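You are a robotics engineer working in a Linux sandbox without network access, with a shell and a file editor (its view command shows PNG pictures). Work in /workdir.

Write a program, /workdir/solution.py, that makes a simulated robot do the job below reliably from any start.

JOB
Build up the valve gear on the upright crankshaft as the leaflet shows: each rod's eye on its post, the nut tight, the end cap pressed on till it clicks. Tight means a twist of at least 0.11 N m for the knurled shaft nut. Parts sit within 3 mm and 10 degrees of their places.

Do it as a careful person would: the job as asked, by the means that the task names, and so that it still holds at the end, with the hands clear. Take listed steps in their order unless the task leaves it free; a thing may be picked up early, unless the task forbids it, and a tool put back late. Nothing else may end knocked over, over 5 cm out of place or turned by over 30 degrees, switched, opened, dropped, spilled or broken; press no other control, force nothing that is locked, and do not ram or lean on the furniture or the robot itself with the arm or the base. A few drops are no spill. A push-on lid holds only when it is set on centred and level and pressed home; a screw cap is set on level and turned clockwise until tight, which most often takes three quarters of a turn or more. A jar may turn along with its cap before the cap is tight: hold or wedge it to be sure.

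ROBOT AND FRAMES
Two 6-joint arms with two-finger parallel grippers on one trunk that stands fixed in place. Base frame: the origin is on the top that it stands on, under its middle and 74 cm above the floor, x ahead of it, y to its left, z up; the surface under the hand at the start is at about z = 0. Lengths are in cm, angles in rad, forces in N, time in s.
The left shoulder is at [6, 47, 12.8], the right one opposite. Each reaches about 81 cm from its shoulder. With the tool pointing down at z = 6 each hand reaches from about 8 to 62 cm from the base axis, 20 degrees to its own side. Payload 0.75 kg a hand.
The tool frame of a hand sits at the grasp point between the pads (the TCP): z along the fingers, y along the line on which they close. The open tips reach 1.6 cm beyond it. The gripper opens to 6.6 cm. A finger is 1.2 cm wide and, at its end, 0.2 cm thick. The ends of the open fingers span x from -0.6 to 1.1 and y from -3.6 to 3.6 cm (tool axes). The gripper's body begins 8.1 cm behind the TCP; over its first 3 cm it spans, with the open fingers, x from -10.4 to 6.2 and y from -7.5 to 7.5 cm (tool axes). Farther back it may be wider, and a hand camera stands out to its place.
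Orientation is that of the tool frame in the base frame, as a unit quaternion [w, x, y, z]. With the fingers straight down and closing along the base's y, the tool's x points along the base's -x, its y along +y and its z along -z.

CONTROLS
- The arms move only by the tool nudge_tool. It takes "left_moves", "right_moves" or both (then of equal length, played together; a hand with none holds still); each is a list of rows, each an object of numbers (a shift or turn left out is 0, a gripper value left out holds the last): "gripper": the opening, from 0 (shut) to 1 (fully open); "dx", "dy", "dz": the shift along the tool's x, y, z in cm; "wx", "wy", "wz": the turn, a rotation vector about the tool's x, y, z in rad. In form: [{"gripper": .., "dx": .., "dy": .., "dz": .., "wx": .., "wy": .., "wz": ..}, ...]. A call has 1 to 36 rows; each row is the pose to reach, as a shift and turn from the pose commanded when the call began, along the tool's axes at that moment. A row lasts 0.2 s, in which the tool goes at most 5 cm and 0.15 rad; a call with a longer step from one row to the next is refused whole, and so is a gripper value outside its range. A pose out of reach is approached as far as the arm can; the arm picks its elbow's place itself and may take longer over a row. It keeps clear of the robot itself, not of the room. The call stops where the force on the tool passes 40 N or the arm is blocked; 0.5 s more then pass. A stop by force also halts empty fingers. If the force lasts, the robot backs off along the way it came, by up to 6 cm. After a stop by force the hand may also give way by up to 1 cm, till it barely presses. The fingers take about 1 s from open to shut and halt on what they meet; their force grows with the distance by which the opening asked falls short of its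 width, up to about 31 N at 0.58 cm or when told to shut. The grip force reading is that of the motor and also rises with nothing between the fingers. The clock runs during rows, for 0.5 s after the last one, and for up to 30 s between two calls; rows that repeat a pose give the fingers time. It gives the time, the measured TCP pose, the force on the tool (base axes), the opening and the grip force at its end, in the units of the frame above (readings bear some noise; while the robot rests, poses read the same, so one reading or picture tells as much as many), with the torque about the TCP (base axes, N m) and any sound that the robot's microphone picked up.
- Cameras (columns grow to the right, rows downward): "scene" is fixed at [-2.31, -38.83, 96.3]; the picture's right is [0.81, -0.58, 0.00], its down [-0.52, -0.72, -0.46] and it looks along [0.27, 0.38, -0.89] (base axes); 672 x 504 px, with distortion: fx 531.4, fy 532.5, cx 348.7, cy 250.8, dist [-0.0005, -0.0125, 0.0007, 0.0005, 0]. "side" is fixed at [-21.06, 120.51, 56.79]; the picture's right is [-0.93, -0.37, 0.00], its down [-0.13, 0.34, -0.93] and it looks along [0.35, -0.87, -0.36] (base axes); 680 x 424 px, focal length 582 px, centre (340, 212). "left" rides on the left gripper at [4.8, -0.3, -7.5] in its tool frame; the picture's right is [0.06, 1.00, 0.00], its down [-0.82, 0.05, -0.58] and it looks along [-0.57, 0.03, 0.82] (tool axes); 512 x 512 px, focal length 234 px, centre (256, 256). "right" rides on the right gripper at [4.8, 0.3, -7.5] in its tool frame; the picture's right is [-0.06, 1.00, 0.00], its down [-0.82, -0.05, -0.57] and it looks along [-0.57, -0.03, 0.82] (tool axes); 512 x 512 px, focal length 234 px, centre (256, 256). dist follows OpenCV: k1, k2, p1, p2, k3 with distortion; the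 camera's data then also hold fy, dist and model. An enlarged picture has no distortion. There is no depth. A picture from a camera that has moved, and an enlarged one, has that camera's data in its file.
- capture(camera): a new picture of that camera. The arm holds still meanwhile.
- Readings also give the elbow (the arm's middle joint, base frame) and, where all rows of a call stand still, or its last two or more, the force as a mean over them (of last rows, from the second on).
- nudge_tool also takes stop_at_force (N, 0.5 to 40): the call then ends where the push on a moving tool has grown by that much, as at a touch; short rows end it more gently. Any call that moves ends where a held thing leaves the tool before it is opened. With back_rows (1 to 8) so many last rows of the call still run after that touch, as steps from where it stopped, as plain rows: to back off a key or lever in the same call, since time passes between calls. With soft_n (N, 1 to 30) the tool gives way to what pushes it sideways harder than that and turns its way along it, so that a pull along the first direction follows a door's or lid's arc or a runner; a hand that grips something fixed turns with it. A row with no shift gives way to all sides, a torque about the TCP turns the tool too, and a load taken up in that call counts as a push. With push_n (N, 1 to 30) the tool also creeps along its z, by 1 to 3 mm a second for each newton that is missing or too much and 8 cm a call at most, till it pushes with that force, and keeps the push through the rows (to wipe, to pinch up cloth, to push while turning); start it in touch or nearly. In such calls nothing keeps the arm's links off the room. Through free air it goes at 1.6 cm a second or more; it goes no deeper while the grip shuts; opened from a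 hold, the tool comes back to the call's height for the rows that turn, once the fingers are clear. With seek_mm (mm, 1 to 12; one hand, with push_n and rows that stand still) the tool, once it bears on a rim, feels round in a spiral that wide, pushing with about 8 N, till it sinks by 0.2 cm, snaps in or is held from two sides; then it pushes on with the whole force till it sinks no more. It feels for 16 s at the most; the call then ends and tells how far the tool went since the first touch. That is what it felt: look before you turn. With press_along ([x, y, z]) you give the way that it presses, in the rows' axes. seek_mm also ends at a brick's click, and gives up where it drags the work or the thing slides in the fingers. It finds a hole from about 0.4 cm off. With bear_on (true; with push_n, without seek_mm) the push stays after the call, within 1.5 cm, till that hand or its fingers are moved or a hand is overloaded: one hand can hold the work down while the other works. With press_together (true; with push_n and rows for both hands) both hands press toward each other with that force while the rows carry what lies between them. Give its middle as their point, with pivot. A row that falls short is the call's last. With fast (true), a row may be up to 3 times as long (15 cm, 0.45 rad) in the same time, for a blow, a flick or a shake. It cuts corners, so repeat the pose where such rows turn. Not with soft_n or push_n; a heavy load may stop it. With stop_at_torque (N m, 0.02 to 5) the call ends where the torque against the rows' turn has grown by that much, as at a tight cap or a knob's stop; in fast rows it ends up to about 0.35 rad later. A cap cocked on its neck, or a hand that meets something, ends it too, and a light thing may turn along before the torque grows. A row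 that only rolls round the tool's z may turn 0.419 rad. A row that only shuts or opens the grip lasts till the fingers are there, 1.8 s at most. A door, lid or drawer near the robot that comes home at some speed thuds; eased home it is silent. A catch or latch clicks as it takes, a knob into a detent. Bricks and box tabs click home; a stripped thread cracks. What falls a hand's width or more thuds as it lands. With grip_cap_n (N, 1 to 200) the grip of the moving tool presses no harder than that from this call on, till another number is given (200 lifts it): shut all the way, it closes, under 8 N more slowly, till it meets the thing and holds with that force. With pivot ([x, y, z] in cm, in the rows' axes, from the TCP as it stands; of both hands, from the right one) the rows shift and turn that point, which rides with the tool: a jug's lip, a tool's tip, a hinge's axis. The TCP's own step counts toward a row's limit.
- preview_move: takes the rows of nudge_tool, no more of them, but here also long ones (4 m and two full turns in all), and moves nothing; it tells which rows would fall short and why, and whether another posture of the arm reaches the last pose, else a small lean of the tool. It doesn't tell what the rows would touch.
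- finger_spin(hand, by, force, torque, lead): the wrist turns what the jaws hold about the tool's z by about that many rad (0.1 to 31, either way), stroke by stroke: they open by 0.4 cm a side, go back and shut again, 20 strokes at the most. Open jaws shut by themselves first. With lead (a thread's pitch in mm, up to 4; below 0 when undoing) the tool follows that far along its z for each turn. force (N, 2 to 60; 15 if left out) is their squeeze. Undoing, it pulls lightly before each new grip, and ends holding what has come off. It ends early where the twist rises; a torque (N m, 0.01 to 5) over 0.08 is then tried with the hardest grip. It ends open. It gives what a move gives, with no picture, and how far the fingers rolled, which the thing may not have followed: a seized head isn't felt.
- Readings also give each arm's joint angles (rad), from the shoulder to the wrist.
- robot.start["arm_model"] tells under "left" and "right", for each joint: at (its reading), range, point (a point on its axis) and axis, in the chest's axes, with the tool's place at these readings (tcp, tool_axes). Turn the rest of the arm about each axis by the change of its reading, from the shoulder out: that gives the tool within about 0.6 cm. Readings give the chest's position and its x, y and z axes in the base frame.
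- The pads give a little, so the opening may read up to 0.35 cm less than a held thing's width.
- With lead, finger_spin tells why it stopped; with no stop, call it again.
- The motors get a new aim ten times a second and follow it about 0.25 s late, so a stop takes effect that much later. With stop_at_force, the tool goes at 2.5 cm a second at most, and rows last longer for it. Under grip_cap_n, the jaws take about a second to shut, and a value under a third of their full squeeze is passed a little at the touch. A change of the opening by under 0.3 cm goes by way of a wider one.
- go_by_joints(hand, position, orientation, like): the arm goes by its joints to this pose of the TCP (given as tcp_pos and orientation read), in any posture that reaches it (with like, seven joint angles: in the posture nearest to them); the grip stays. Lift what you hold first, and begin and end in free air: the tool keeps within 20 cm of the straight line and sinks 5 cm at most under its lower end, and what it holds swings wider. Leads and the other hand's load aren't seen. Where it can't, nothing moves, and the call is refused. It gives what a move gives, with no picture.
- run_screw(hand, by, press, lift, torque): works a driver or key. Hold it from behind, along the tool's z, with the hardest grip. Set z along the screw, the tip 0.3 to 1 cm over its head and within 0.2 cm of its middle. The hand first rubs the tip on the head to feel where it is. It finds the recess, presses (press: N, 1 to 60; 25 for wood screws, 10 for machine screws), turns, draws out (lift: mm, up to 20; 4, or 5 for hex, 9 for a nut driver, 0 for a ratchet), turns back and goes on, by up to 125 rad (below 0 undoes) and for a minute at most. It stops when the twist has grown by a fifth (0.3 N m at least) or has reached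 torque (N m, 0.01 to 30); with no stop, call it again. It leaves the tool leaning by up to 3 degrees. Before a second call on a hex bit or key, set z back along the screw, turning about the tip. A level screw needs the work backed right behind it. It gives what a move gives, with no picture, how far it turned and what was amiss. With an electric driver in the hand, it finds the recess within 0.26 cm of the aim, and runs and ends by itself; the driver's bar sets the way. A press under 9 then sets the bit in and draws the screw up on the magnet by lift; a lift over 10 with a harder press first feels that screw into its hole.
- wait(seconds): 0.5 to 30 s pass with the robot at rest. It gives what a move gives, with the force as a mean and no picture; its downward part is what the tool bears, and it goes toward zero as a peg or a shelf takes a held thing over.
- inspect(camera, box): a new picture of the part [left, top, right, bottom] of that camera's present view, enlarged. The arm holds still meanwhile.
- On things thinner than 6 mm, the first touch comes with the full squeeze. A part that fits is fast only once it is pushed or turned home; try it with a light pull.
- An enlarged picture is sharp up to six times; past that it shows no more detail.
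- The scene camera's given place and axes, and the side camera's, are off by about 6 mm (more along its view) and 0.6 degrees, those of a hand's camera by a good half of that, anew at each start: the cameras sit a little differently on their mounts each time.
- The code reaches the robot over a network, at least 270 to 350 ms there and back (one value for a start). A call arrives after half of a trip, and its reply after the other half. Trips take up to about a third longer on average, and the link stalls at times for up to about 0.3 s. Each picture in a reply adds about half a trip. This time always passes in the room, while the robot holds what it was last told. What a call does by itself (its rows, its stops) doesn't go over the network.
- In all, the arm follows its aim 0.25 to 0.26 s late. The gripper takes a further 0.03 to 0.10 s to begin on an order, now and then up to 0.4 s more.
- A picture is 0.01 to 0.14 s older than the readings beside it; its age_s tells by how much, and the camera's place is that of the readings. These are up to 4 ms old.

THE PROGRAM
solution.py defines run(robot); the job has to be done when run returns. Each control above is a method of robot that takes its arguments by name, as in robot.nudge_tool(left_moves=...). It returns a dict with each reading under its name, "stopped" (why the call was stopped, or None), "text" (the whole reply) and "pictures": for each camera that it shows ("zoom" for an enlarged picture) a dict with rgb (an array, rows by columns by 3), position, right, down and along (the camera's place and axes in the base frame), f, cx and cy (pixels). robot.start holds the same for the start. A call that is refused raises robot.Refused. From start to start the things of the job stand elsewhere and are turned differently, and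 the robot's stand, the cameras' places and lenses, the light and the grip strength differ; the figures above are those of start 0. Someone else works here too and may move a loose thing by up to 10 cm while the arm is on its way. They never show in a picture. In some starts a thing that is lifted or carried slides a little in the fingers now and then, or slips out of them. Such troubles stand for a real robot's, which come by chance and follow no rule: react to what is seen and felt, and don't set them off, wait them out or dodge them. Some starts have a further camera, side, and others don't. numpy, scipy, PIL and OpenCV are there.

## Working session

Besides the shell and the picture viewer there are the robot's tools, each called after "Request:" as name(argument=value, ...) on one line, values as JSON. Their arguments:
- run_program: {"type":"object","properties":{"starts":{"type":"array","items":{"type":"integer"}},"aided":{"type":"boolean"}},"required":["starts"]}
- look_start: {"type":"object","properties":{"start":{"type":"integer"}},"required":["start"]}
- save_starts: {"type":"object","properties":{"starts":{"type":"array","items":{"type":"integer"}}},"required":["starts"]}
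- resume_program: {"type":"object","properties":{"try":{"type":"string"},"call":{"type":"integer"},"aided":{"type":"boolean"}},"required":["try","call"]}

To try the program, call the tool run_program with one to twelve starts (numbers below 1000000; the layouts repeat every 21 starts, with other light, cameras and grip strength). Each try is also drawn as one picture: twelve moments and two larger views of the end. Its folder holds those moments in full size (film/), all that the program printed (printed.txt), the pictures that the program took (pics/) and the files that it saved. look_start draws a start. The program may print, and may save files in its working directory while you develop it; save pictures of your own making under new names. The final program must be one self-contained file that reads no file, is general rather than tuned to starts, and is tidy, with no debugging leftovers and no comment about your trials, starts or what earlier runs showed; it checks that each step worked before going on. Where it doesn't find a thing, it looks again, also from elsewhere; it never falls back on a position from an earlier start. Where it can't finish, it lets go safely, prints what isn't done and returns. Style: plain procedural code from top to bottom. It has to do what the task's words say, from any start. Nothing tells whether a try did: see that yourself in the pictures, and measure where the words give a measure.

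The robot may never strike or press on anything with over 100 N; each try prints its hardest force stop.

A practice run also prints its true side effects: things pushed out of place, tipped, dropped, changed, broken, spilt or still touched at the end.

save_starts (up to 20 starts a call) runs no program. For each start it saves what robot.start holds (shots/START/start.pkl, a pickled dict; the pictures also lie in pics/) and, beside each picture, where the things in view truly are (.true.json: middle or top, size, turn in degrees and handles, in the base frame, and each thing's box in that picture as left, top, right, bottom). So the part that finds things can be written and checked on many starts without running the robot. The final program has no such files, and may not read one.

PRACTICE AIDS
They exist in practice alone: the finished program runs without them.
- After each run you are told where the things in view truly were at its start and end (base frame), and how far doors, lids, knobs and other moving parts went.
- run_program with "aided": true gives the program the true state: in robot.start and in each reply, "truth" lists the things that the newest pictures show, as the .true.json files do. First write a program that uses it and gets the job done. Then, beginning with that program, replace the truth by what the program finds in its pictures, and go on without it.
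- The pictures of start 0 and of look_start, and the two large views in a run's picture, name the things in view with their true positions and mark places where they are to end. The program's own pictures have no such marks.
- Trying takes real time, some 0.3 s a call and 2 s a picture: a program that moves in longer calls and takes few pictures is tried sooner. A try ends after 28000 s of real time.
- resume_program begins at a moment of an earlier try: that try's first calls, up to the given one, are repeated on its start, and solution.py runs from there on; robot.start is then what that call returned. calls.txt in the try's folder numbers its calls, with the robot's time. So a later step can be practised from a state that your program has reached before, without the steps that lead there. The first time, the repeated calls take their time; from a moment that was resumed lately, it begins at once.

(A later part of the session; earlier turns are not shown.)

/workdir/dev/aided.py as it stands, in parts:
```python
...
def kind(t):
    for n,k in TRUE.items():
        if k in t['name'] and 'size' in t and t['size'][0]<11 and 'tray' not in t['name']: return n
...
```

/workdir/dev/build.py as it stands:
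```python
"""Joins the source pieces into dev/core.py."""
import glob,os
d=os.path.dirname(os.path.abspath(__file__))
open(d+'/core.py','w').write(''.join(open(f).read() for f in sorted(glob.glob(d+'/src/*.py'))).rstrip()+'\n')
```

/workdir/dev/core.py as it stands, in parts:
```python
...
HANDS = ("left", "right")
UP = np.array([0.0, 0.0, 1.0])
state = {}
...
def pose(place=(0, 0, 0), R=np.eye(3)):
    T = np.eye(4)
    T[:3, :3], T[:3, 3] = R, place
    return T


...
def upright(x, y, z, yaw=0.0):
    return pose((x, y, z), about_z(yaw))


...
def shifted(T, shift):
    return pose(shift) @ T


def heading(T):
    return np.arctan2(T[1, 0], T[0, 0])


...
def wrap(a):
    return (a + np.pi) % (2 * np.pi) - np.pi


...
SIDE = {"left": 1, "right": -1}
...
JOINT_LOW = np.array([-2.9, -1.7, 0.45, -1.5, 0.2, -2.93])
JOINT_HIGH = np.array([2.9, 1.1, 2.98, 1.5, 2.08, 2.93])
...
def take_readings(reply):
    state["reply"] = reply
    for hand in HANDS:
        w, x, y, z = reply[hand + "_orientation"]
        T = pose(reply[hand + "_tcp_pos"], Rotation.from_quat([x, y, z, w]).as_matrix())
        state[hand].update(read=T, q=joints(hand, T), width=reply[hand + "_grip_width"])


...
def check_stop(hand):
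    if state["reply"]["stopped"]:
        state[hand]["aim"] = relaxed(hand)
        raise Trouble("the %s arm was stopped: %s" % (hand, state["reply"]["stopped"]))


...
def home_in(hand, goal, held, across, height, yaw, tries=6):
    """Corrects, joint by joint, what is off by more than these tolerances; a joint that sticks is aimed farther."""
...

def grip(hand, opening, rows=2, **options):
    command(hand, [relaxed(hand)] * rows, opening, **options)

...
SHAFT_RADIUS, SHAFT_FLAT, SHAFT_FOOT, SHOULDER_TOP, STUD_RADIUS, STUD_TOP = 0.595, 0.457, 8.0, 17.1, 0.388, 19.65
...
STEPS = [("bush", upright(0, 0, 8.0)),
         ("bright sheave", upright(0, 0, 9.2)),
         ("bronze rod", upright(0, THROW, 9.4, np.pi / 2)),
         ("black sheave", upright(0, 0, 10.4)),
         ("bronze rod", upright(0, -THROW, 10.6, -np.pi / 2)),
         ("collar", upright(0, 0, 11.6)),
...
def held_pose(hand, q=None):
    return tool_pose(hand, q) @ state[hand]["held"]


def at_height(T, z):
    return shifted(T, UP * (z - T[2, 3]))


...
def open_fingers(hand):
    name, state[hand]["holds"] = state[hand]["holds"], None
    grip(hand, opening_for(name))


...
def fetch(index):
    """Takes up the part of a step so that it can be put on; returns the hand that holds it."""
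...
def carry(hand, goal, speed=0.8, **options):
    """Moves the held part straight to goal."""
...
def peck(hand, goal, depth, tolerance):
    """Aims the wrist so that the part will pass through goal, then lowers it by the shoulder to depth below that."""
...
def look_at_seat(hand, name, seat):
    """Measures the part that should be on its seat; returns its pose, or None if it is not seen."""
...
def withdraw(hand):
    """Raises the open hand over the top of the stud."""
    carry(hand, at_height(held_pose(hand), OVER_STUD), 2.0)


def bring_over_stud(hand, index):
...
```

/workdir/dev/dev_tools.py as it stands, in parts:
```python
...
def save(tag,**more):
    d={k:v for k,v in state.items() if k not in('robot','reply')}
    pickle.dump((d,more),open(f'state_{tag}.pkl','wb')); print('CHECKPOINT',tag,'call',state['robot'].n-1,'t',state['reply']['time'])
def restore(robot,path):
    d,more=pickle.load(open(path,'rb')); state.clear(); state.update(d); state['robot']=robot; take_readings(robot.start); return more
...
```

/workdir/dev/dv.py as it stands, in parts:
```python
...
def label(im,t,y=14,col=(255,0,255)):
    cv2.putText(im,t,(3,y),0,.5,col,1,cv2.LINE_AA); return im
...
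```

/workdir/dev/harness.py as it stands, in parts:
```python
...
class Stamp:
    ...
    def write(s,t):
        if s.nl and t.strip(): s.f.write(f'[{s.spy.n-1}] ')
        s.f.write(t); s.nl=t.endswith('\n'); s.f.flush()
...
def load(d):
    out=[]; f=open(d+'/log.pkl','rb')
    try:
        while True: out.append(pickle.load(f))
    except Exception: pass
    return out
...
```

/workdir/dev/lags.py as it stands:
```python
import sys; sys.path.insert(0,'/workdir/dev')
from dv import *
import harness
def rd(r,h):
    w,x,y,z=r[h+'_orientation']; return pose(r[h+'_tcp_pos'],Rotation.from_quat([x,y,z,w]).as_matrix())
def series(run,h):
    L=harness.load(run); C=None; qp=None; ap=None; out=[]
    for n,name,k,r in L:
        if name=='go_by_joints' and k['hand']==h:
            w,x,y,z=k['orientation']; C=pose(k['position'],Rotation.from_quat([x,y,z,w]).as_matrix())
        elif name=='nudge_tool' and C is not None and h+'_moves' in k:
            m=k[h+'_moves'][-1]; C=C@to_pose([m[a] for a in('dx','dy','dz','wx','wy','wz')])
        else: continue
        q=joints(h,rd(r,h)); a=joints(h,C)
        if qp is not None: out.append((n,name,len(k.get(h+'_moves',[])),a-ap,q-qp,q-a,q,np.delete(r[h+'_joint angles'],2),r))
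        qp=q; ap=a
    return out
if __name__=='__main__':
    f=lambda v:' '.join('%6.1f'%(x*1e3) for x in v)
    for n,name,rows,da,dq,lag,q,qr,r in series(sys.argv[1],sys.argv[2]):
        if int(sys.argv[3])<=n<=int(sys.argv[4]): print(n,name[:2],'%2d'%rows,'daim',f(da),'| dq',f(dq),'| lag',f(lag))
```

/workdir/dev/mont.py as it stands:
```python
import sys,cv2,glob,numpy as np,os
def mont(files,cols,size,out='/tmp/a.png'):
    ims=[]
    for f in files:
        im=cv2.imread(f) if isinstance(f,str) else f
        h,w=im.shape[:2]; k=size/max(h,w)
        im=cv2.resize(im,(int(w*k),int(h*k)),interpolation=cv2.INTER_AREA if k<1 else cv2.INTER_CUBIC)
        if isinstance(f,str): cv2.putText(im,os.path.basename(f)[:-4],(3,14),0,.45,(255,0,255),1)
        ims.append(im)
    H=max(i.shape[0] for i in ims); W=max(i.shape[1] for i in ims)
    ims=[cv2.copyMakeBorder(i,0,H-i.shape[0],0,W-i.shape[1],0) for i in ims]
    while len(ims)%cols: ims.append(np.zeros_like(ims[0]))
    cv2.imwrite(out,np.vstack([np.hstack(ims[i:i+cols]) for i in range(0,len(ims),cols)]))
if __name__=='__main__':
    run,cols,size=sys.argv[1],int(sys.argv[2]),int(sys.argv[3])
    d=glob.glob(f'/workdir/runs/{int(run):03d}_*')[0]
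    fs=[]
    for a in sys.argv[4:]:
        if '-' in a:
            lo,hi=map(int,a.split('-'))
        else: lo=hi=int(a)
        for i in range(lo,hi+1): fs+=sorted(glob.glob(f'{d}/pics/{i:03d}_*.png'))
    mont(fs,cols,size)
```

```bash
cd /workdir; for s in 0 10; do echo == $s; sed -n '/survey/,$p' runs/014_start$s/out.txt | cut -c1-520; done
```

```text
== 0
[58] CHECKPOINT survey call 58 t 100.5
[61] look nut 0.73 [-0.345 -0.012  0.131  0.001  0.002  0.   ]
[61] take nut right direct False [ 25.054 -10.006   0.531] lean 0.00
[62]   home 0 [-0.082  0.123  0.114 -0.009]
[63]   home 0 [-0.091  0.095  0.021 -0.007]
[63] at grasp [ 0.072 -0.049 -0.09 ]
[64] width 2.15
[66] held nut 0.60 [-0.021 -0.004  0.105  0.005 -0.007 -0.   ]
[68] held nut 0.60 [-0.033  0.003 -0.041  0.001  0.011  0.   ]
[70] set down at [13.968  3.994  0.103] 0.001603199060283921
[77] look nut 0.72 [-0.078 -0.325  0.361 -0.001  0.002 -0.   ]
[79] look nut 0.68 [-0.032  0.106 -0.09   0.001  0.002 -0.   ]
[79] take nut left direct True [13.859  3.775  0.374] lean 0.00
[80]   home 0 [-0.068 -0.039 -0.078 -0.004]
[81]   home 0 [-0.016 -0.007 -0.016  0.003]
[81] at grasp [-0.007  0.017 -0.017]
[82] width 2.15
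[83] CHECKPOINT held11 call 83 t 142.9
[86] held nut 0.58 [ 0.028 -0.039 -0.061 -0.021  0.005 -0.   ]
[86] CHECKPOINT over11 call 86 t 146.0
[86] held [-0.047 -0.012  2.011  1.071  2.95   0.034]
[92]   home 5 [ 0.375 -0.021  0.054  0.001]
[94] z [ 0.07  -0.054 19.4  ] [-4.2, 5.4, 3.0] left joints allow a turn about the tool's z of: [2.967, -2.967] [([29.0, 9.4, 19.8], -109.0, 2, [19.2, 20.5])]
[96] z [ 0.028  0.054 18.758] [5.7, -11.2, 3.2] left joints allow a turn about the tool's z of: [2.967, -2.967] [([29.0, 9.5, 19.2], -109.0, 2, [18.6, 19.9])]
[98] z [ 0.067 -0.004 18.537] [2.6, -5.3, 2.1] left joints allow a turn about the tool's z of: [2.967, -2.967] [([29.0, 9.5, 19.0], -109.0, 1, [18.4, 19.6])]
[100] z [ 0.03   0.025 18.38 ] [4.1, -6.7, 4.5] left joints allow a turn about the tool's z of: [2.967, -2.967] [([29.0, 9.5, 18.8], -109.0, 0, [18.2, 19.4])]
[102] z [ 0.033  0.013 18.378] [1.3, -3.6, 10.6] left joints allow a turn about the tool's z of: [2.967, -2.967] [([29.0, 9.5, 18.8], -109.0, 0, [18.2, 19.4])]
[103] held nut 0.53 [ 0.037 -0.037 -0.074 -0.019 -0.009  0.   ]
[103] CHECKPOINT on11 call 103 t 166.6
[105] spin 234.0 [ 0.058  0.098 18.533] [ 1.055  0.278  1.265 -0.061  1.574 -2.612] 6.6 [0.1, -0.9, -2.6] fingers rolled: 4.73 | strokes: 5 [([29.0, 9.5, 18.8], -16.0, 0, [18.2, 19.4])]
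[107] spin 297.0 [ 0.139 -0.02  17.527] [ 1.06   0.284  1.291 -0.07   1.544 -3.037] 6.6 [2.2, -4.2, 0.1] fingers rolled: 1.745 | strokes: 3 [([29.0, 9.5, 18.7], -107.0, 0, [18.1, 19.3])]
[109] spin 359.2 [ 0.045  0.092 17.26 ] [ 1.061  0.283  1.302 -0.071  1.539 -3.062] 6.53 [0.2, -0.8, 0.4] fingers rolled: 1.815 | strokes: 3 [([29.0, 9.5, 18.7], 156.0, 0, [18.1, 19.3])]
[111] spin 436.4 [ 0.013  0.103 16.678] [ 1.061  0.281  1.323 -0.072  1.517 -2.67 ] 5.48 [1.6, -3.7, 2.1] fingers rolled: 18.5 | strokes: 7 [([29.0, 9.5, 18.3], -171.0, 0, [17.7, 18.9])]
[113] spin 507.3 [ 0.109  0.011 16.234] [ 1.061  0.284  1.335 -0.074  1.499 -2.779] 6.53 [0.3, 3.5, -1.7] fingers rolled: 10.507 | strokes: 6 [([29.0, 9.5, 18.1], -46.0, 0, [17.5, 18.7])]
[115] spin 549.2 [ 0.032 -0.83  15.653] [ 1.069  0.301  1.328 -0.067  1.478 -2.735] 1.42 [-0.1, 1.7, 0.2] fingers rolled: 4.014 | strokes: 3 | stopped: the grip shut on nothing [([27.8, 9.5, 18.1], -111.0, 0, [17.5, 18.7])]
[117] spin 563.5 [ 0.931 -0.954 15.474] [ 1.054  0.301  1.334 -0.07   1.447 -2.513] 0.0 [4.0, -4.5, 3.7] fingers rolled: 0.0 | strokes: 0 | stopped: the grip shut on nothing [([27.8, 9.5, 18.1], -111.0, 0, [17.5, 18.7])]
[119] spin 566.3 [ 0.94  -0.944 15.474] [ 1.054  0.301  1.334 -0.07   1.446 -2.513] 0.0 [1.7, -3.9, 2.9] fingers rolled: 0.0 | strokes: 0 | stopped: the jaws are shut, and hold nothing [([27.8, 9.5, 18.1], -111.0, 0, [17.5, 18.7])]
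[121] spin 569.1 [ 0.945 -0.944 15.472] [ 1.054  0.3    1.335 -0.072  1.445 -2.512] 0.0 [2.0, -3.2, 3.0] fingers rolled: 0.0 | strokes: 0 | stopped: the jaws are shut, and hold nothing [([27.8, 9.5, 18.1], -111.0, 0, [17.5, 18.7])]
== 10
[59] CHECKPOINT survey call 59 t 98.1
[62] look nut 0.75 [-0.489 -0.359  0.271  0.001  0.    -0.   ]
[64] look nut 0.73 [-0.127 -0.016 -0.011  0.001 -0.     0.   ]
[64] take nut right direct True [ 40.987 -35.822   0.66 ] lean 0.00
[65]   home 0 [ 0.205  0.12  -0.082 -0.004]
[68]   home 2 [-0.058 -0.011  0.071 -0.003]
[68] at grasp [ 0.055  0.029 -0.051]
[69] width 2.15
[70] CHECKPOINT held11 call 70 t 118.0
[73] held nut 0.62 [-0.004  0.04  -0.015  0.014 -0.001 -0.   ]
[73] CHECKPOINT over11 call 73 t 121.3
[73] held [-0.004  0.04   1.965 -0.293  3.125 -0.022]
[76]   home 2 [ 0.416  0.021 -0.054  0.001]
[78] z [-0.012  0.007 19.228] [-1.5, -2.1, 0.5] right joints allow a turn about the tool's z of: [2.967, -2.967] [([29.0, -10.5, 19.8], -42.0, 2, [19.2, 20.4])]
[80] z [-0.032 -0.025 18.364] [7.1, 11.0, 3.9] right joints allow a turn about the tool's z of: [2.967, -2.967] [([29.0, -10.5, 18.9], -42.0, 1, [18.3, 19.5])]
[82] z [-0.032  0.03  18.305] [6.9, 9.9, 7.9] right joints allow a turn about the tool's z of: [2.967, -2.967] [([29.0, -10.5, 18.8], -42.0, 0, [18.2, 19.4])]
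[83] held nut 0.61 [ 0.002 -0.    -0.014 -0.003  0.015  0.   ]
[83] CHECKPOINT on11 call 83 t 132.6
[85] spin 194.9 [ 0.411 -0.203 18.176] [ 1.032  0.247  1.338 -0.066  1.534  3.06 ] 6.59 [-0.7, -0.1, 0.5] fingers rolled: 3.211 | strokes: 4 [([29.0, -10.5, 18.8], 135.0, 0, [18.2, 19.4])]
[87] spin 262.1 [ 0.142 -0.074 17.992] [ 1.034  0.254  1.335 -0.056  1.541  2.695] 6.59 [1.0, 0.7, 0.5] fingers rolled: 3.718 | strokes: 3 [([29.0, -10.5, 18.7], -76.0, 0, [18.1, 19.3])]
[89] spin 338.3 [ 0.444 -0.196 17.538] [ 1.015  0.253  1.351 -0.033  1.521  3.059] 6.55 [3.0, 6.4, 2.7] fingers rolled: 5.253 | strokes: 4 [([29.0, -10.5, 18.6], -13.0, 0, [18.0, 19.2])]
[91] spin 366.2 [-0.002 -0.069 17.435] [ 1.023  0.251  1.357 -0.029  1.521  2.7  ] 2.18 [2.6, 4.3, 1.7] fingers rolled: 0.262 | strokes: 3 | stopped: the arm has no room for the strokes [([29.0, -10.5, 18.6], -27.0, 0, [18.0, 19.2])]
[93] spin 436.8 [ 0.312  0.109 17.088] [ 1.013  0.259  1.358 -0.018  1.507  2.72 ] 6.59 [0.2, 0.3, 0.6] fingers rolled: 6.842 | strokes: 4 [([29.0, -10.5, 18.5], -56.0, 0, [17.9, 19.1])]
[95] spin 506.4 [-0.024 -0.001 16.982] [ 1.019  0.259  1.361 -0.018  1.516  2.668] 3.47 [-1.8, -2.1, -0.8] fingers rolled: 6.842 | strokes: 8 [([29.0, -10.5, 18.3], -82.0, 0, [17.7, 18.9])]
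[97] spin 604.4 [-0.047  0.357 16.312] [ 1.024  0.271  1.366 -0.023  1.499 -0.423] 6.59 [-0.9, -0.2, -0.2] fingers rolled: 11.903 | strokes: 6 | stopped: the twist at the wrist rose to the torque asked for [([29.0, -10.5, 18.1], -39.0, 0, [17.5, 18.7])]
```

```bash
cd /workdir; python3 - <<'E'
import sys; sys.path.insert(0,'dev')
from lags import *
for run,h in (('runs/012_start18','left'),('runs/012_start18','right'),('runs/012_start12','left')):
    S=series(run,h)
    x=np.array([s[5][5] for s in S]); y=np.array([rd(s[-1],h)[:3,2]@s[-1][h+'_torque'] for s in S])
    print(h,np.polyfit(x,y,1),np.corrcoef(x,y)[0,1],x.std(),y.std(),abs(y).max())
L=harness.load('runs/014_start10')
print([t for t in L[-1][3]['truth'] if 'nut' in t['name'] or 'stand' in t['name']]); print(L[-2][3]['text']); print({k:v for k,v in L[-2][3].items() if k not in('text','truth','pictures')})
E
```

```text
left [-2.     0.001] -0.2851872173979426 0.003678223747872135 0.025800897966134904 0.07821271896923179
right [ 1.158 -0.005] 0.15573137050617106 0.004462502960464278 0.033192201198696876 0.10291036037208223
left [-0.838  0.001] -0.11902773792565916 0.003956347011113456 0.027853261159285946 0.10261353748042112
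[{'name': 'knurled shaft nut', 'centre': [29.0, -10.5, 18.1], 'size': [2.3, 2.3, 1.2], 'yaw': -39.0, 'tilt': 0, 'foot_top_z': [17.5, 18.7]}, {'name': 'crankshaft stand', 'centre': [30.5, -10.5, 9.8], 'size': [19.0, 12.6, 19.7], 'yaw': -90.0, 'tilt': 0, 'foot_top_z': [0.0, 19.7]}]
time: 604.4
left_tcp_pos: [40.69, 36.51, 25.48]
left_orientation: [0.023, -0.02, 0.999, -0.009]
left_ft_force: [0.5, -0.2, -0.2]
left_mean force: [0.01, -0.02, -0.07]
left_torque: [0.0, -0.01, 0.01]
left_grip_width: 6.59
left_grasp_force: 0.2
left_joint angles: [0.291, -0.019, 0.0, 1.506, 0.003, 1.606, 0.332]
left_elbow: [11.11, 45.5, 42.9]
right_tcp_pos: [29.19, -9.76, 18.14]
right_orientation: [0.006, -0.663, 0.749, -0.01]
right_ft_force: [-0.9, -0.2, -0.2]
right_mean force: [-0.58, -0.37, -0.5]
right_torque: [0.06, -0.12, -0.02]
right_grip_width: 6.59
right_grasp_force: 0.0
right_joint angles: [1.025, 0.274, 0.0, 1.361, -0.024, 1.501, -0.422]
right_elbow: [13.21, -35.22, 40.1]
chest position: [0.0, -0.0, 12.8]
chest axes: [[1.0, 0.0, 0.0], [0.0, 1.0, 0.0], [0.0, 0.0, 1.0]]
fingers rolled: 11.903
strokes: 6
stopped: the twist at the wrist rose to the torque asked for
{'stopped': 'the twist at the wrist rose to the torque asked for', 'time': 604.4, 'left_tcp_pos': [40.69, 36.51, 25.48], 'left_orientation': [0.023, -0.02, 0.999, -0.009], 'left_ft_force': [0.5, -0.2, -0.2], 'left_mean force': [0.01, -0.02, -0.07], 'left_torque': [0.0, -0.01, 0.01], 'left_grip_width': 6.59, 'left_grasp_force': 0.2, 'left_joint angles': [0.291, -0.019, 0.0, 1.506, 0.003, 1.606, 0.332], 'left_elbow': [11.11, 45.5, 42.9], 'right_tcp_pos': [29.19, -9.76, 18.14], 'right_orientation': [0.006, -0.663, 0.749, -0.01], 'right_ft_force': [-0.9, -0.2, -0.2], 'right_mean force': [-0.58, -0.37, -0.5], 'right_torque': [0.06, -0.12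, -0.02], 'right_grip_width': 6.59, 'right_grasp_force': 0.0, 'right_joint angles': [1.025, 0.274, 0.0, 1.361, -0.024, 1.501, -0.422], 'right_elbow': [13.21, -35.22, 40.1], 'chest position': [0.0, -0.0, 12.8], 'chest axes': [[1.0, 0.0, 0.0], [0.0, 1.0, 0.0], [0.0, 0.0, 1.0]], 'fingers rolled': 11.903, 'strokes': 6}
```

View /workdir/runs/014_start10/film.png

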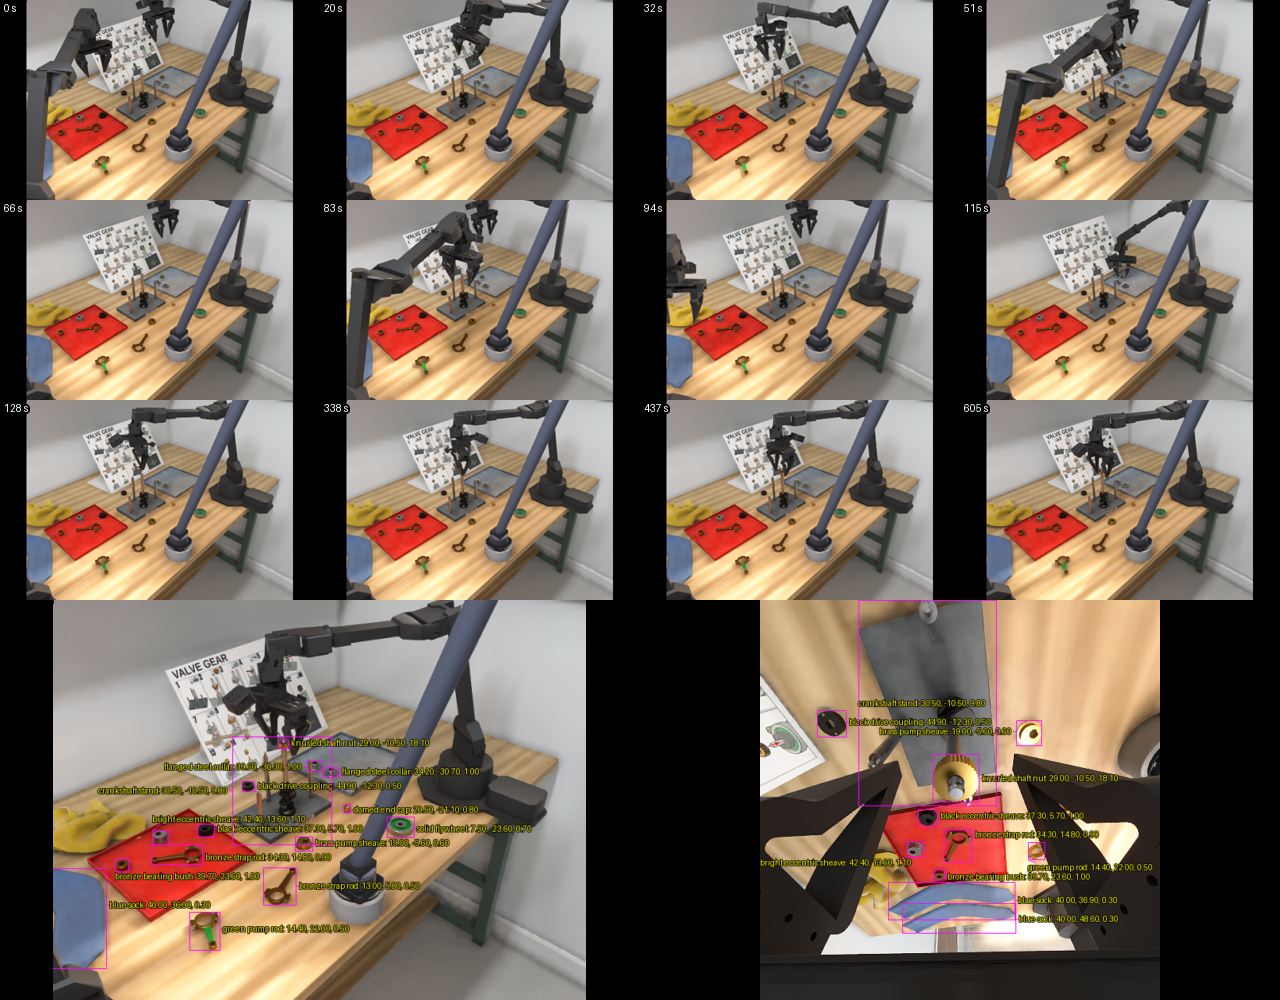

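```bash
cd /workdir; python3 - <<'E'
def sub(f,a,b):
    s=open(f).read(); assert s.count(a)==1,(f,a,s.count(a)); open(f,'w').write(s.replace(a,b))
B='dev/src/b_arm.py'
sub(B,'def grip(','''def roll(hand, by, step=0.4):
    """Turns the tool about its z, clockwise from above, as far as the wrist allows; returns how far."""
    arm, sign = state[hand], -SIDE[hand]
    by = sign * (np.clip(arm["aim"][5] + sign * by, JOINT_LOW[5] + 0.05, JOINT_HIGH[5] - 0.05) - arm["aim"][5])
    rows = [{"wz": float(a)} for a in np.linspace(0, by, int(abs(by) / step) + 2)[1:]]
    take_readings(state["robot"].nudge_tool(**{hand + "_moves": rows}))
    arm["aim"] = arm["aim"] + sign * by * np.eye(6)[5]
    check_stop(hand)
    return by


def twist(hand):
    return -state[hand]["read"][:3, 2] @ state["reply"][hand + "_torque"]


def grip(''')
E
python3 dev/build.py
cat > solution.py <<'E'
import sys,os; sys.path.insert(0,'/workdir/dev')
import core, harness
from core import *
from aided import *
def short():
    return ' | '.join(l for l in state['reply']['text'].split('\n') if not l.startswith(('left_','right_','chest','time')) and 'joints allow' not in l)
def tr(name):
    state['robot'].capture(camera=H[0]); return [(t['centre'],t['yaw'],t['tilt'],t['foot_top_z'][0]) for t in state['robot'].latest['truth'] if kind(t)==name]
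H=[None]
def main(robot):
    s=os.getcwd().split('_')[-1]
    h=H[0]=restore(robot,f'/workdir/runs/014_{s}/state_on11.pkl')['hand']
    seat=state['stand']@STEPS[11][1]; z=held_pose(h)[2,3]; print('start z',z)
    def show(tag,name=None): print(tag,(held_pose(h)-at_height(seat,0))[:3,3],'w',state[h]['width'],'F',state['reply'][h+'_ft_force'],'tw %.3f'%twist(h),short(),tr(name) if name else '')
    held=pose((0,0,state[h]['held'][2,3]),np.diag([1.,-1,-1]))
    total=0
    for k in range(12):
        grip(h,0,grip_cap_n=14); show('shut')
        carry(h,shifted(held_pose(h),-UP*0.1),0.3,free=False); show('down')
        total+=roll(h,2.9,0.3); show('half')
        tight=twist(h)>0.14
        if not tight and abs(state[h]['aim'][5])<2.8: total+=roll(h,2.9,0.3)
        show('end %.1f'%total,'nut')
        if twist(h)>0.14: break
        grip(h,3.3); state[h]['held']=held; roll(h,-6); show('back')
        T=held_pose(h); home_in(h,upright(*seat[:2,3],z-total*0.125/6.283,heading(T)),held,0.07,0.15,1); show('homed')
    grip(h,3.3); roll(h,-1.5); T=held_pose(h); home_in(h,upright(*seat[:2,3],z-total*0.125/6.283,heading(T)),held,0.07,0.15,1)
    grip(h,0,grip_cap_n=200); show('hard','nut')
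    for k in range(25):
        roll(h,0.015 if k<6 else 0.03); show('inc lag %.3f'%(state[h]['q']-state[h]['aim'])[5],'nut' if k%3==2 else None)
        if twist(h)>0.33: break
    show('tight','nut'); open_fingers(h); look_at_seat(h,'nut',seat); withdraw(h); save('done11')
    h=H[0]=fetch(12); save('held12',hand=h); seat=bring_over_stud(h,12); save('over12',hand=h)
    goal=at_height(seat,STUD_TOP); carry(h,shifted(goal,UP*0.5)); peck(h,goal,0.5,0.06); z=held_pose(h)[2,3]
    for k in range(16):
        show('cap','cap'); 
        if 'click' in short() or state['reply'][h+'_ft_force'][2]>28: break
        z-=0.3; carry(h,at_height(seat,z),0.3,free=False)
    open_fingers(h); look_at_seat(h,'cap',seat); show('open','cap'); withdraw(h); print({k:v for k,v in state['reply'].items() if not k.startswith(('left','right','text','pictures','truth'))})
def run(robot): harness.wrap(main,robot)
E
```

```text
(no output)
```

Request:
resume_program(try="runs/014_start10", call=83, aided=true)

```text
start 10: the program ran to its end; ended at 354 s after 150 calls; force stops 0; side effects: none; picture: runs/015_start10/film.png
truly, at the start (base frame, cm): bronze bearing bush middle [39.7, 23.6, 1.0], turned -35.0 degrees; bright eccentric sheave middle [42.4, 13.6, 1.1], turned 6.0 degrees; bronze strap rod middle [34.3, 14.8, 0.9], turned 57.0 degrees; black eccentric sheave middle [37.3, 5.7, 1.0], turned -40.0 degrees; bronze strap rod middle [13.0, 5.8, 0.5], turned -68.0 degrees; flanged steel collar middle [39.6, -30.3, 1.0], turned -92.0 degrees; brass pump sheave middle [19.0, -5.6, 0.6], turned -66.0 degrees; green pump rod middle [14.4, 22.0, 0.5], turned 157.0 degrees; flanged steel collar middle [34.2, -30.7, 1.0], turned 91.0 degrees; solid flywheel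 middle [7.5, -23.6, 0.7], turned -36.0 degrees; black drive coupling middle [44.9, -12.3, 0.5], turned 96.0 degrees; knurled shaft nut middle [41.6, -36.2, 1.0], turned -153.0 degrees; domed end cap middle [20.5, -21.1, 0.8], turned 82.0 degrees; shallow red tray middle [35.0, 15.5, 0.7], turned -90.0 degrees; crankshaft stand middle [30.5, -10.5, 9.8], turned -90.0 degrees; yellow duster middle [56.2, 22.4, 1.9], its own corners [[65.4, 28.7, 1.5], [64.7, 18.0, 0.3], [45.4, 16.5, 0.5], [60.3, 32.4, 1.5]], 30% lying open
truly, at the end (base frame, cm): bronze bearing bush middle [39.7, 23.6, 1.0], turned -35.0 degrees; bright eccentric sheave middle [42.4, 13.6, 1.1], turned 6.0 degrees; bronze strap rod middle [34.3, 14.8, 0.9], turned 57.0 degrees; black eccentric sheave middle [37.3, 5.7, 1.0], turned -40.0 degrees; bronze strap rod middle [13.0, 5.8, 0.5], turned -68.0 degrees; flanged steel collar middle [39.6, -30.3, 1.0], turned -92.0 degrees; brass pump sheave middle [19.0, -5.6, 0.6], turned -66.0 degrees; green pump rod middle [14.4, 22.0, 0.5], turned 157.0 degrees; flanged steel collar middle [34.2, -30.7, 1.0], turned 91.0 degrees; solid flywheel middle [7.5, -23.6, 0.7], turned -36.0 degrees; black drive coupling middle [44.9, -12.3, 0.5], turned 96.0 degrees; knurled shaft nut middle [28.8, -10.5, 18.1], turned -41.0 degrees; domed end cap middle [28.8, -10.5, 19.7], turned 18.0 degrees; crankshaft stand middle [30.3, -10.4, 9.8], turned -89.0 degrees; blue sock middle [40.0, 36.9, 0.3], its own corners (two of the hem, then the upper outer ends) [[21.9, 41.3, 0.6], [39.4, 28.5, 0.2], [59.4, 38.4, 0.3], [55.7, 45.0, 0.6]], the middle of its top edge [37.2, 38.1, 0.2], 100% lying open; blue sock middle [40.0, 48.6, 0.3], its own corners (two of the hem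, then the upper outer ends) [[21.9, 53.0, 0.6], [39.4, 40.2, 0.2], [59.4, 50.1, 0.3], [55.7, 56.7, 0.6]], the middle of its top edge [37.2, 49.8, 0.2], 100% lying open
wall 322 cpu 2
```

```bash
cd /workdir; cut -c1-230 runs/015_start10/out.txt
```

```text
[0] start z 18.260884166049717
[1] shut [-0.037  0.013 18.259] w 2.15 F [3.2, 5.9, 1.3] tw -0.015  
[2] down [-0.032  0.019 18.256] w 2.18 F [3.8, 7.3, 8.2] tw 0.006  
[3] half [ 0.055  0.084 18.225] w 2.18 F [-0.8, -0.7, -2.9] tw 0.057  
[4] end 2.9 [ 0.055  0.084 18.225] w 2.18 F [-0.8, -0.7, -2.9] tw 0.057  [([29.0, -10.5, 18.8], 155.0, 0, 18.2)]
[6] back [ 0.08   0.147 18.314] w 3.28 F [3.2, 5.3, 2.9] tw 0.007  
[10]   home 4 [ 0.079 -0.014  0.021  0.002]
[10] homed [-0.007  0.017 18.285] w 3.28 F [0.3, 0.2, -0.2] tw -0.029  
[11] shut [ 0.037  0.062 18.254] w 2.22 F [2.4, 3.5, 1.3] tw 0.016  
[12] down [ 0.047  0.062 18.195] w 2.18 F [3.0, 5.1, 7.6] tw -0.001  
[13] half [ 0.006  0.006 18.104] w 2.18 F [-0.8, -1.9, -0.7] tw 0.044  
[15] end 8.6 [ 0.029  0.056 18.064] w 2.18 F [2.5, 2.9, 1.9] tw -0.008  [([29.0, -10.5, 18.7], -175.0, 0, 18.1)]
[17] back [-0.011  0.076 18.073] w 3.28 F [0.7, 2.6, -0.2] tw 0.018  
[17]   home 0 [-0.016 -0.046  0.055  0.   ]
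[17] homed [-0.011  0.076 18.073] w 3.28 F [0.7, 2.6, -0.2] tw 0.018  
[18] shut [-0.015  0.026 18.075] w 2.18 F [0.5, 0.4, 0.3] tw 0.011  
[19] down [-0.017  0.031 18.077] w 2.18 F [3.6, 5.0, 7.8] tw -0.019  
[20] half [ 0.043  0.033 17.992] w 2.18 F [3.9, 4.6, 3.9] tw 0.032  
[22] end 14.4 [ 0.032  0.009 17.952] w 2.18 F [-0.4, 0.7, -0.3] tw 0.051  [([29.0, -10.5, 18.6], -144.0, 0, 18.0)]
[24] back [ 0.018 -0.013 17.953] w 3.28 F [0.2, 1.7, 0.3] tw 0.013  
[24]   home 0 [-0.022  0.021 -0.004 -0.   ]
[24] homed [ 0.018 -0.013 17.953] w 3.28 F [0.2, 1.7, 0.3] tw 0.013  
[25] shut [ 0.037  0.057 17.896] w 2.18 F [0.9, 2.2, -0.9] tw 0.017  
[26] down [ 0.041  0.057 17.884] w 2.18 F [2.1, 4.9, 8.5] tw 0.002  
[27] half [ 0.005  0.011 17.827] w 2.18 F [0.1, 0.8, 0.8] tw 0.031  
[29] end 20.1 [ 0.021  0.048 17.804] w 2.18 F [3.3, 4.3, 4.3] tw 0.063  [([29.0, -10.5, 18.4], -114.0, 0, 17.8)]
[31] back [ 0.019  0.031 17.785] w 3.28 F [-1.7, -2.6, -2.1] tw -0.016  
[31]   home 0 [-0.074  0.     0.026 -0.   ]
[31] homed [ 0.019  0.031 17.785] w 3.28 F [-1.7, -2.6, -2.1] tw -0.016  
[32] shut [ 0.019  0.031 17.795] w 2.18 F [-1.1, -1.5, 0.1] tw 0.055  
[33] down [ 0.019  0.031 17.785] w 2.18 F [2.3, 5.0, 7.4] tw 0.001  
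[34] half [ 0.003  0.022 17.723] w 2.18 F [-0.2, 0.6, 0.1] tw 0.073  
[36] end 25.9 [ 0.005  0.039 17.692] w 2.18 F [3.6, 4.7, 5.2] tw 0.074  [([29.0, -10.5, 18.3], -84.0, 0, 17.7)]
[38] back [-0.08   0.015 17.673] w 3.28 F [-2.1, -3.3, -3.6] tw 0.008  
[39]   home 1 [-0.066 -0.023 -0.008  0.   ]
[39] homed [-0.021  0.011 17.678] w 3.28 F [3.3, 5.6, 1.8] tw 0.009  
[40] shut [-0.064 -0.024 17.678] w 2.18 F [4.4, 5.5, 4.9] tw -0.035  
[41] down [-0.064 -0.034 17.678] w 2.18 F [3.0, 4.9, 7.0] tw 0.011  
[42] half [ 0.052  0.095 17.613] w 2.18 F [2.4, 3.8, 1.2] tw 0.067  
[44] end 31.6 [ 0.001 -0.024 17.556] w 2.18 F [2.3, -0.2, 0.4] tw -0.003  [([29.0, -10.5, 18.2], -54.0, 0, 17.6)]
[46] back [ 0.01  -0.063 17.566] w 3.28 F [-1.1, -2.9, -2.2] tw -0.020  
[46]   home 0 [-0.063  0.039 -0.053 -0.   ]
[46] homed [ 0.01  -0.063 17.566] w 3.28 F [-1.1, -2.9, -2.2] tw -0.020  
[47] shut [-0.054 -0.034 17.568] w 2.18 F [1.3, 1.9, -0.1] tw 0.051  
[48] down [-0.049 -0.024 17.557] w 2.18 F [3.6, 6.9, 7.9] tw -0.009  
[49] half [ 0.035  0.054 17.547] w 2.18 F [0.8, 0.4, 0.2] tw 0.087  
[51] end 37.4 [ 0.028  0.031 17.515] w 2.18 F [0.0, -0.1, 2.0] tw 0.104  [([29.0, -10.5, 18.1], -21.0, 0, 17.5)]
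[53] back [ 0.035  0.042 17.527] w 3.28 F [1.1, 1.2, 1.1] tw -0.018  
[53]   home 0 [ 0.008  0.009  0.052 -0.   ]
[53] homed [ 0.035  0.042 17.527] w 3.28 F [1.1, 1.2, 1.1] tw -0.018  
[54] shut [ 0.021  0.031 17.529] w 2.18 F [1.8, 2.4, 0.2] tw -0.035  
[55] down [ 0.023  0.041 17.52 ] w 2.18 F [3.7, 6.9, 7.8] tw 0.029  
[56] half [-0.026 -0.016 17.367] w 2.18 F [0.6, 2.2, 2.1] tw 0.104  
[58] end 43.2 [ 0.108  0.948 17.771] w 0.94 F [8.1, 14.7, 1.7] tw 0.159  [([28.9, -11.1, 18.4], -28.0, 2, 17.7)]
[64]   home 4 [ 0.009  0.043 -0.064  0.006]
[66] hard [-0.011  0.026 17.453] w 2.15 F [1.2, 1.4, 0.7] tw 0.031  [([28.8, -10.5, 18.1], -28.0, 0, 17.5)]
[67] inc lag -0.014 [-0.011  0.026 17.453] w 2.15 F [0.4, -0.4, 0.6] tw 0.114  
[68] inc lag -0.027 [-0.011  0.026 17.453] w 2.15 F [-0.6, -1.4, -0.2] tw 0.163  
[70] inc lag -0.026 [-0.012  0.023 17.454] w 2.15 F [1.2, 0.5, 0.5] tw 0.183  [([28.8, -10.5, 18.1], -29.0, 0, 17.5)]
[71] inc lag -0.026 [-0.016  0.018 17.446] w 2.15 F [3.7, 5.7, 1.9] tw 0.216  
[72] inc lag -0.029 [-0.025  0.02  17.446] w 2.15 F [-0.3, -0.6, -0.5] tw 0.205  
[74] inc lag -0.020 [-0.022  0.014 17.444] w 2.15 F [5.3, 8.2, 6.6] tw 0.210  [([28.8, -10.5, 18.1], -31.0, 0, 17.5)]
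[75] inc lag -0.025 [-0.032  0.014 17.444] w 2.15 F [2.1, 1.7, 0.1] tw 0.201  
[76] inc lag -0.023 [-0.031  0.018 17.443] w 2.15 F [2.9, 4.3, 1.7] tw 0.188  
[78] inc lag -0.022 [-0.038  0.011 17.431] w 2.15 F [3.1, 4.7, 3.0] tw 0.242  [([28.8, -10.5, 18.1], -35.0, 0, 17.5)]
[79] inc lag -0.024 [-0.038  0.011 17.441] w 2.15 F [2.7, 3.1, 0.8] tw 0.256  
[80] inc lag -0.026 [-0.044  0.008 17.439] w 2.15 F [2.9, 3.2, -0.5] tw 0.199  
[82] inc lag -0.029 [-0.058  0.01  17.431] w 2.15 F [2.3, 2.0, 0.3] tw 0.244  [([28.8, -10.5, 18.1], -38.0, 0, 17.5)]
[83] inc lag -0.030 [-0.058  0.01  17.431] w 2.15 F [3.0, 4.2, 2.8] tw 0.218  
[84] inc lag -0.022 [-0.088  0.007 17.411] w 2.15 F [2.2, 4.5, 1.0] tw 0.204  
[86] inc lag -0.026 [-0.107  0.027 17.411] w 2.15 F [3.2, 4.1, 1.8] tw 0.258  [([28.8, -10.5, 18.1], -41.0, 0, 17.5)]
[87] inc lag -0.029 [-0.131  0.039 17.413] w 2.15 F [-1.0, -1.6, 0.4] tw 0.250  
[88] inc lag -0.030 [-0.14   0.049 17.412] w 2.15 F [-0.3, 0.8, -1.1] tw 0.269  
[90] inc lag -0.027 [-0.12   0.058 17.422] w 2.15 F [1.7, 3.4, 2.5] tw 0.243  [([28.8, -10.5, 18.1], -41.0, 0, 17.5)]
[91] inc lag -0.021 [-0.123  0.059 17.424] w 2.15 F [0.1, 0.2, 0.6] tw 0.163  
[92] inc lag -0.023 [-0.132  0.068 17.424] w 2.15 F [2.1, 3.3, 1.7] tw 0.203  
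[94] inc lag -0.022 [-0.13   0.071 17.423] w 2.15 F [1.9, 3.1, 2.0] tw 0.144  [([28.8, -10.5, 18.1], -41.0, 0, 17.5)]
[95] inc lag -0.022 [-0.13   0.06  17.412] w 2.15 F [2.3, 4.9, 0.9] tw 0.204  
[96] inc lag -0.022 [-0.119  0.049 17.422] w 2.15 F [1.3, 3.5, 1.7] tw 0.181  
[98] inc lag -0.027 [-0.122  0.052 17.423] w 2.15 F [1.5, 3.8, 2.0] tw 0.253  [([28.8, -10.5, 18.1], -41.0, 0, 17.5)]
[99] inc lag -0.020 [-0.107  0.047 17.421] w 2.15 F [0.1, 0.2, 1.0] tw 0.205  
[100] tight [-0.107  0.047 17.421] w 2.15 F [0.1, 0.2, 1.0] tw 0.205  [([28.8, -10.5, 18.1], -41.0, 0, 17.5)]
[102] seat nut 0.59 [-0.195  0.115  0.114 -0.005  0.008 -0.   ]
[103] CHECKPOINT done11 call 103 t 286.1
[108] look cap 0.76 [ 0.542  0.083 -0.006  0.011 -0.006  0.   ]
[111] look cap 0.75 [ 0.036 -0.031  0.022 -0.005 -0.008  0.001]
[111] take cap right direct True [ 19.92  -21.071   0.016] lean 0.00
[112]   home 0 [ 0.13  -0.13  -0.039  0.003]
[113]   home 0 [ 0.05  -0.066  0.098  0.006]
[113] at grasp [0.01  0.12  0.035]
[114] width 1.48
[115] CHECKPOINT held12 call 115 t 306.1
[119] held cap 0.79 [-0.037  0.075 -0.074  0.01   0.001 -0.003]
[119] CHECKPOINT over12 call 119 t 310.5
[122]   home 2 [ 0.253  0.025 -0.02  -0.004]
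[124] cap [ 0.067  0.012 19.644] w 1.48 F [-1.5, -2.0, 9.5] tw 0.014  [([29.1, -10.6, 20.5], 18.0, 1, 19.7)]
[126] cap [ 0.094  0.069 19.641] w 1.48 F [5.5, 9.2, 8.2] tw 0.001  [([29.1, -10.5, 20.5], 18.0, 1, 19.7)]
[128] cap [ 0.137  0.128 19.568] w 1.48 F [2.9, 4.6, 16.9] tw -0.035  [([29.1, -10.5, 20.5], 18.0, 3, 19.6)]
[130] cap [ 0.152  0.139 19.566] w 1.48 F [1.2, 2.1, 15.6] tw -0.051  [([29.1, -10.5, 20.5], 18.0, 3, 19.6)]
[132] cap [ 0.177  0.234 19.482] w 1.48 F [4.5, 6.2, 19.6] tw 0.013  [([29.2, -10.4, 20.4], 18.0, 8, 19.5)]
[134] cap [-0.116  0.21  18.693] w 1.48 F [1.8, 3.8, 16.4] tw 0.003  [([28.9, -10.4, 19.7], 17.0, 12, 18.7)]
[136] cap [-0.109  0.211 18.688] w 1.48 F [-0.8, -1.8, 16.1] tw 0.016  [([28.9, -10.4, 19.7], 17.0, 12, 18.7)]
[138] cap [-0.117  0.222 18.675] w 1.48 F [0.1, 0.8, 17.6] tw -0.004  [([28.9, -10.4, 19.7], 17.0, 11, 18.7)]
[140] cap [-0.085  0.22  18.496] w 1.48 F [-0.4, -1.3, 17.4] tw -0.007  [([28.9, -10.4, 19.7], 18.0, 6, 18.8)]
[142] cap [-0.122  0.198 18.371] w 1.48 F [-2.9, -2.8, 20.5] tw -0.033 heard: snap [([28.8, -10.5, 19.7], 18.0, 0, 18.9)]
[144] cap [-0.122  0.198 18.371] w 1.48 F [-2.3, -0.9, 27.2] tw -0.036  [([28.8, -10.5, 19.7], 18.0, 0, 18.9)]
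[146] cap [-0.107  0.211 18.37 ] w 1.48 F [-3.0, -2.6, 30.5] tw -0.017  [([28.8, -10.5, 19.7], 18.0, 0, 18.9)]
[148] seat cap 0.80 [ 0.179  0.11   0.242  0.008  0.009 -0.002]
[149] open [ 0.337 -0.007 18.366] w 2.77 F [1.7, 1.1, 3.9] tw 0.040  [([28.8, -10.5, 19.7], 18.0, 0, 18.9)]
[150] {'stopped': None, 'time': 353.4, 'chest position': [0.0, -0.0, 12.8], 'chest axes': [[1.0, 0.0, 0.0], [0.0, 1.0, 0.0], [0.0, 0.0, 1.0]]}
```

```bash
cd /workdir; python3 - <<'E'
import sys; sys.path.insert(0,'dev')
from dv import *
import harness
L=harness.load('runs/015_start10')
print([ (n,{k:v for k,v in r.items() if k in('heard','sound')}) for n,name,k,r in L if 'snap' in r['text']])
for run in sorted(glob.glob('runs/012_*')+glob.glob('runs/014_*')):
    L=harness.load(run); print(run,[max(r.get(h+'_grasp_force',0) for _,_,_,r in L) for h in HANDS], sorted({l for _,_,_,r in L for l in r['text'].split('\n') if l.startswith('heard')}))
S=pickle.load(open('runs/012_start4/survey.pkl','rb'))
print(S[0]['pic']['rgb'].shape,[round(s['pic']['f']) for s in S])
mont([label(s['pic']['rgb'][:,:,::-1].copy(),f"{s['hand']} {s['target']}") for s in S],5,380)
E
```

```text
[(141, {'heard': 'snap'})]
runs/012_start0 [31.8, 0.3] []
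runs/012_start10 [33.4, 0.2] []
runs/012_start12 [26.8, 0.2] []
runs/012_start14 [26.8, 26.6] []
runs/012_start18 [29.8, 29.5] []
runs/012_start4 [33.7, 0.2] []
runs/014_start0 [31.6, 31.4] []
runs/014_start10 [0.2, 33.4] []
(512, 512, 3) [513, 460, 439, 424, 435, 425, 424, 442, 439, 426, 424, 424, 448, 439, 430]
```

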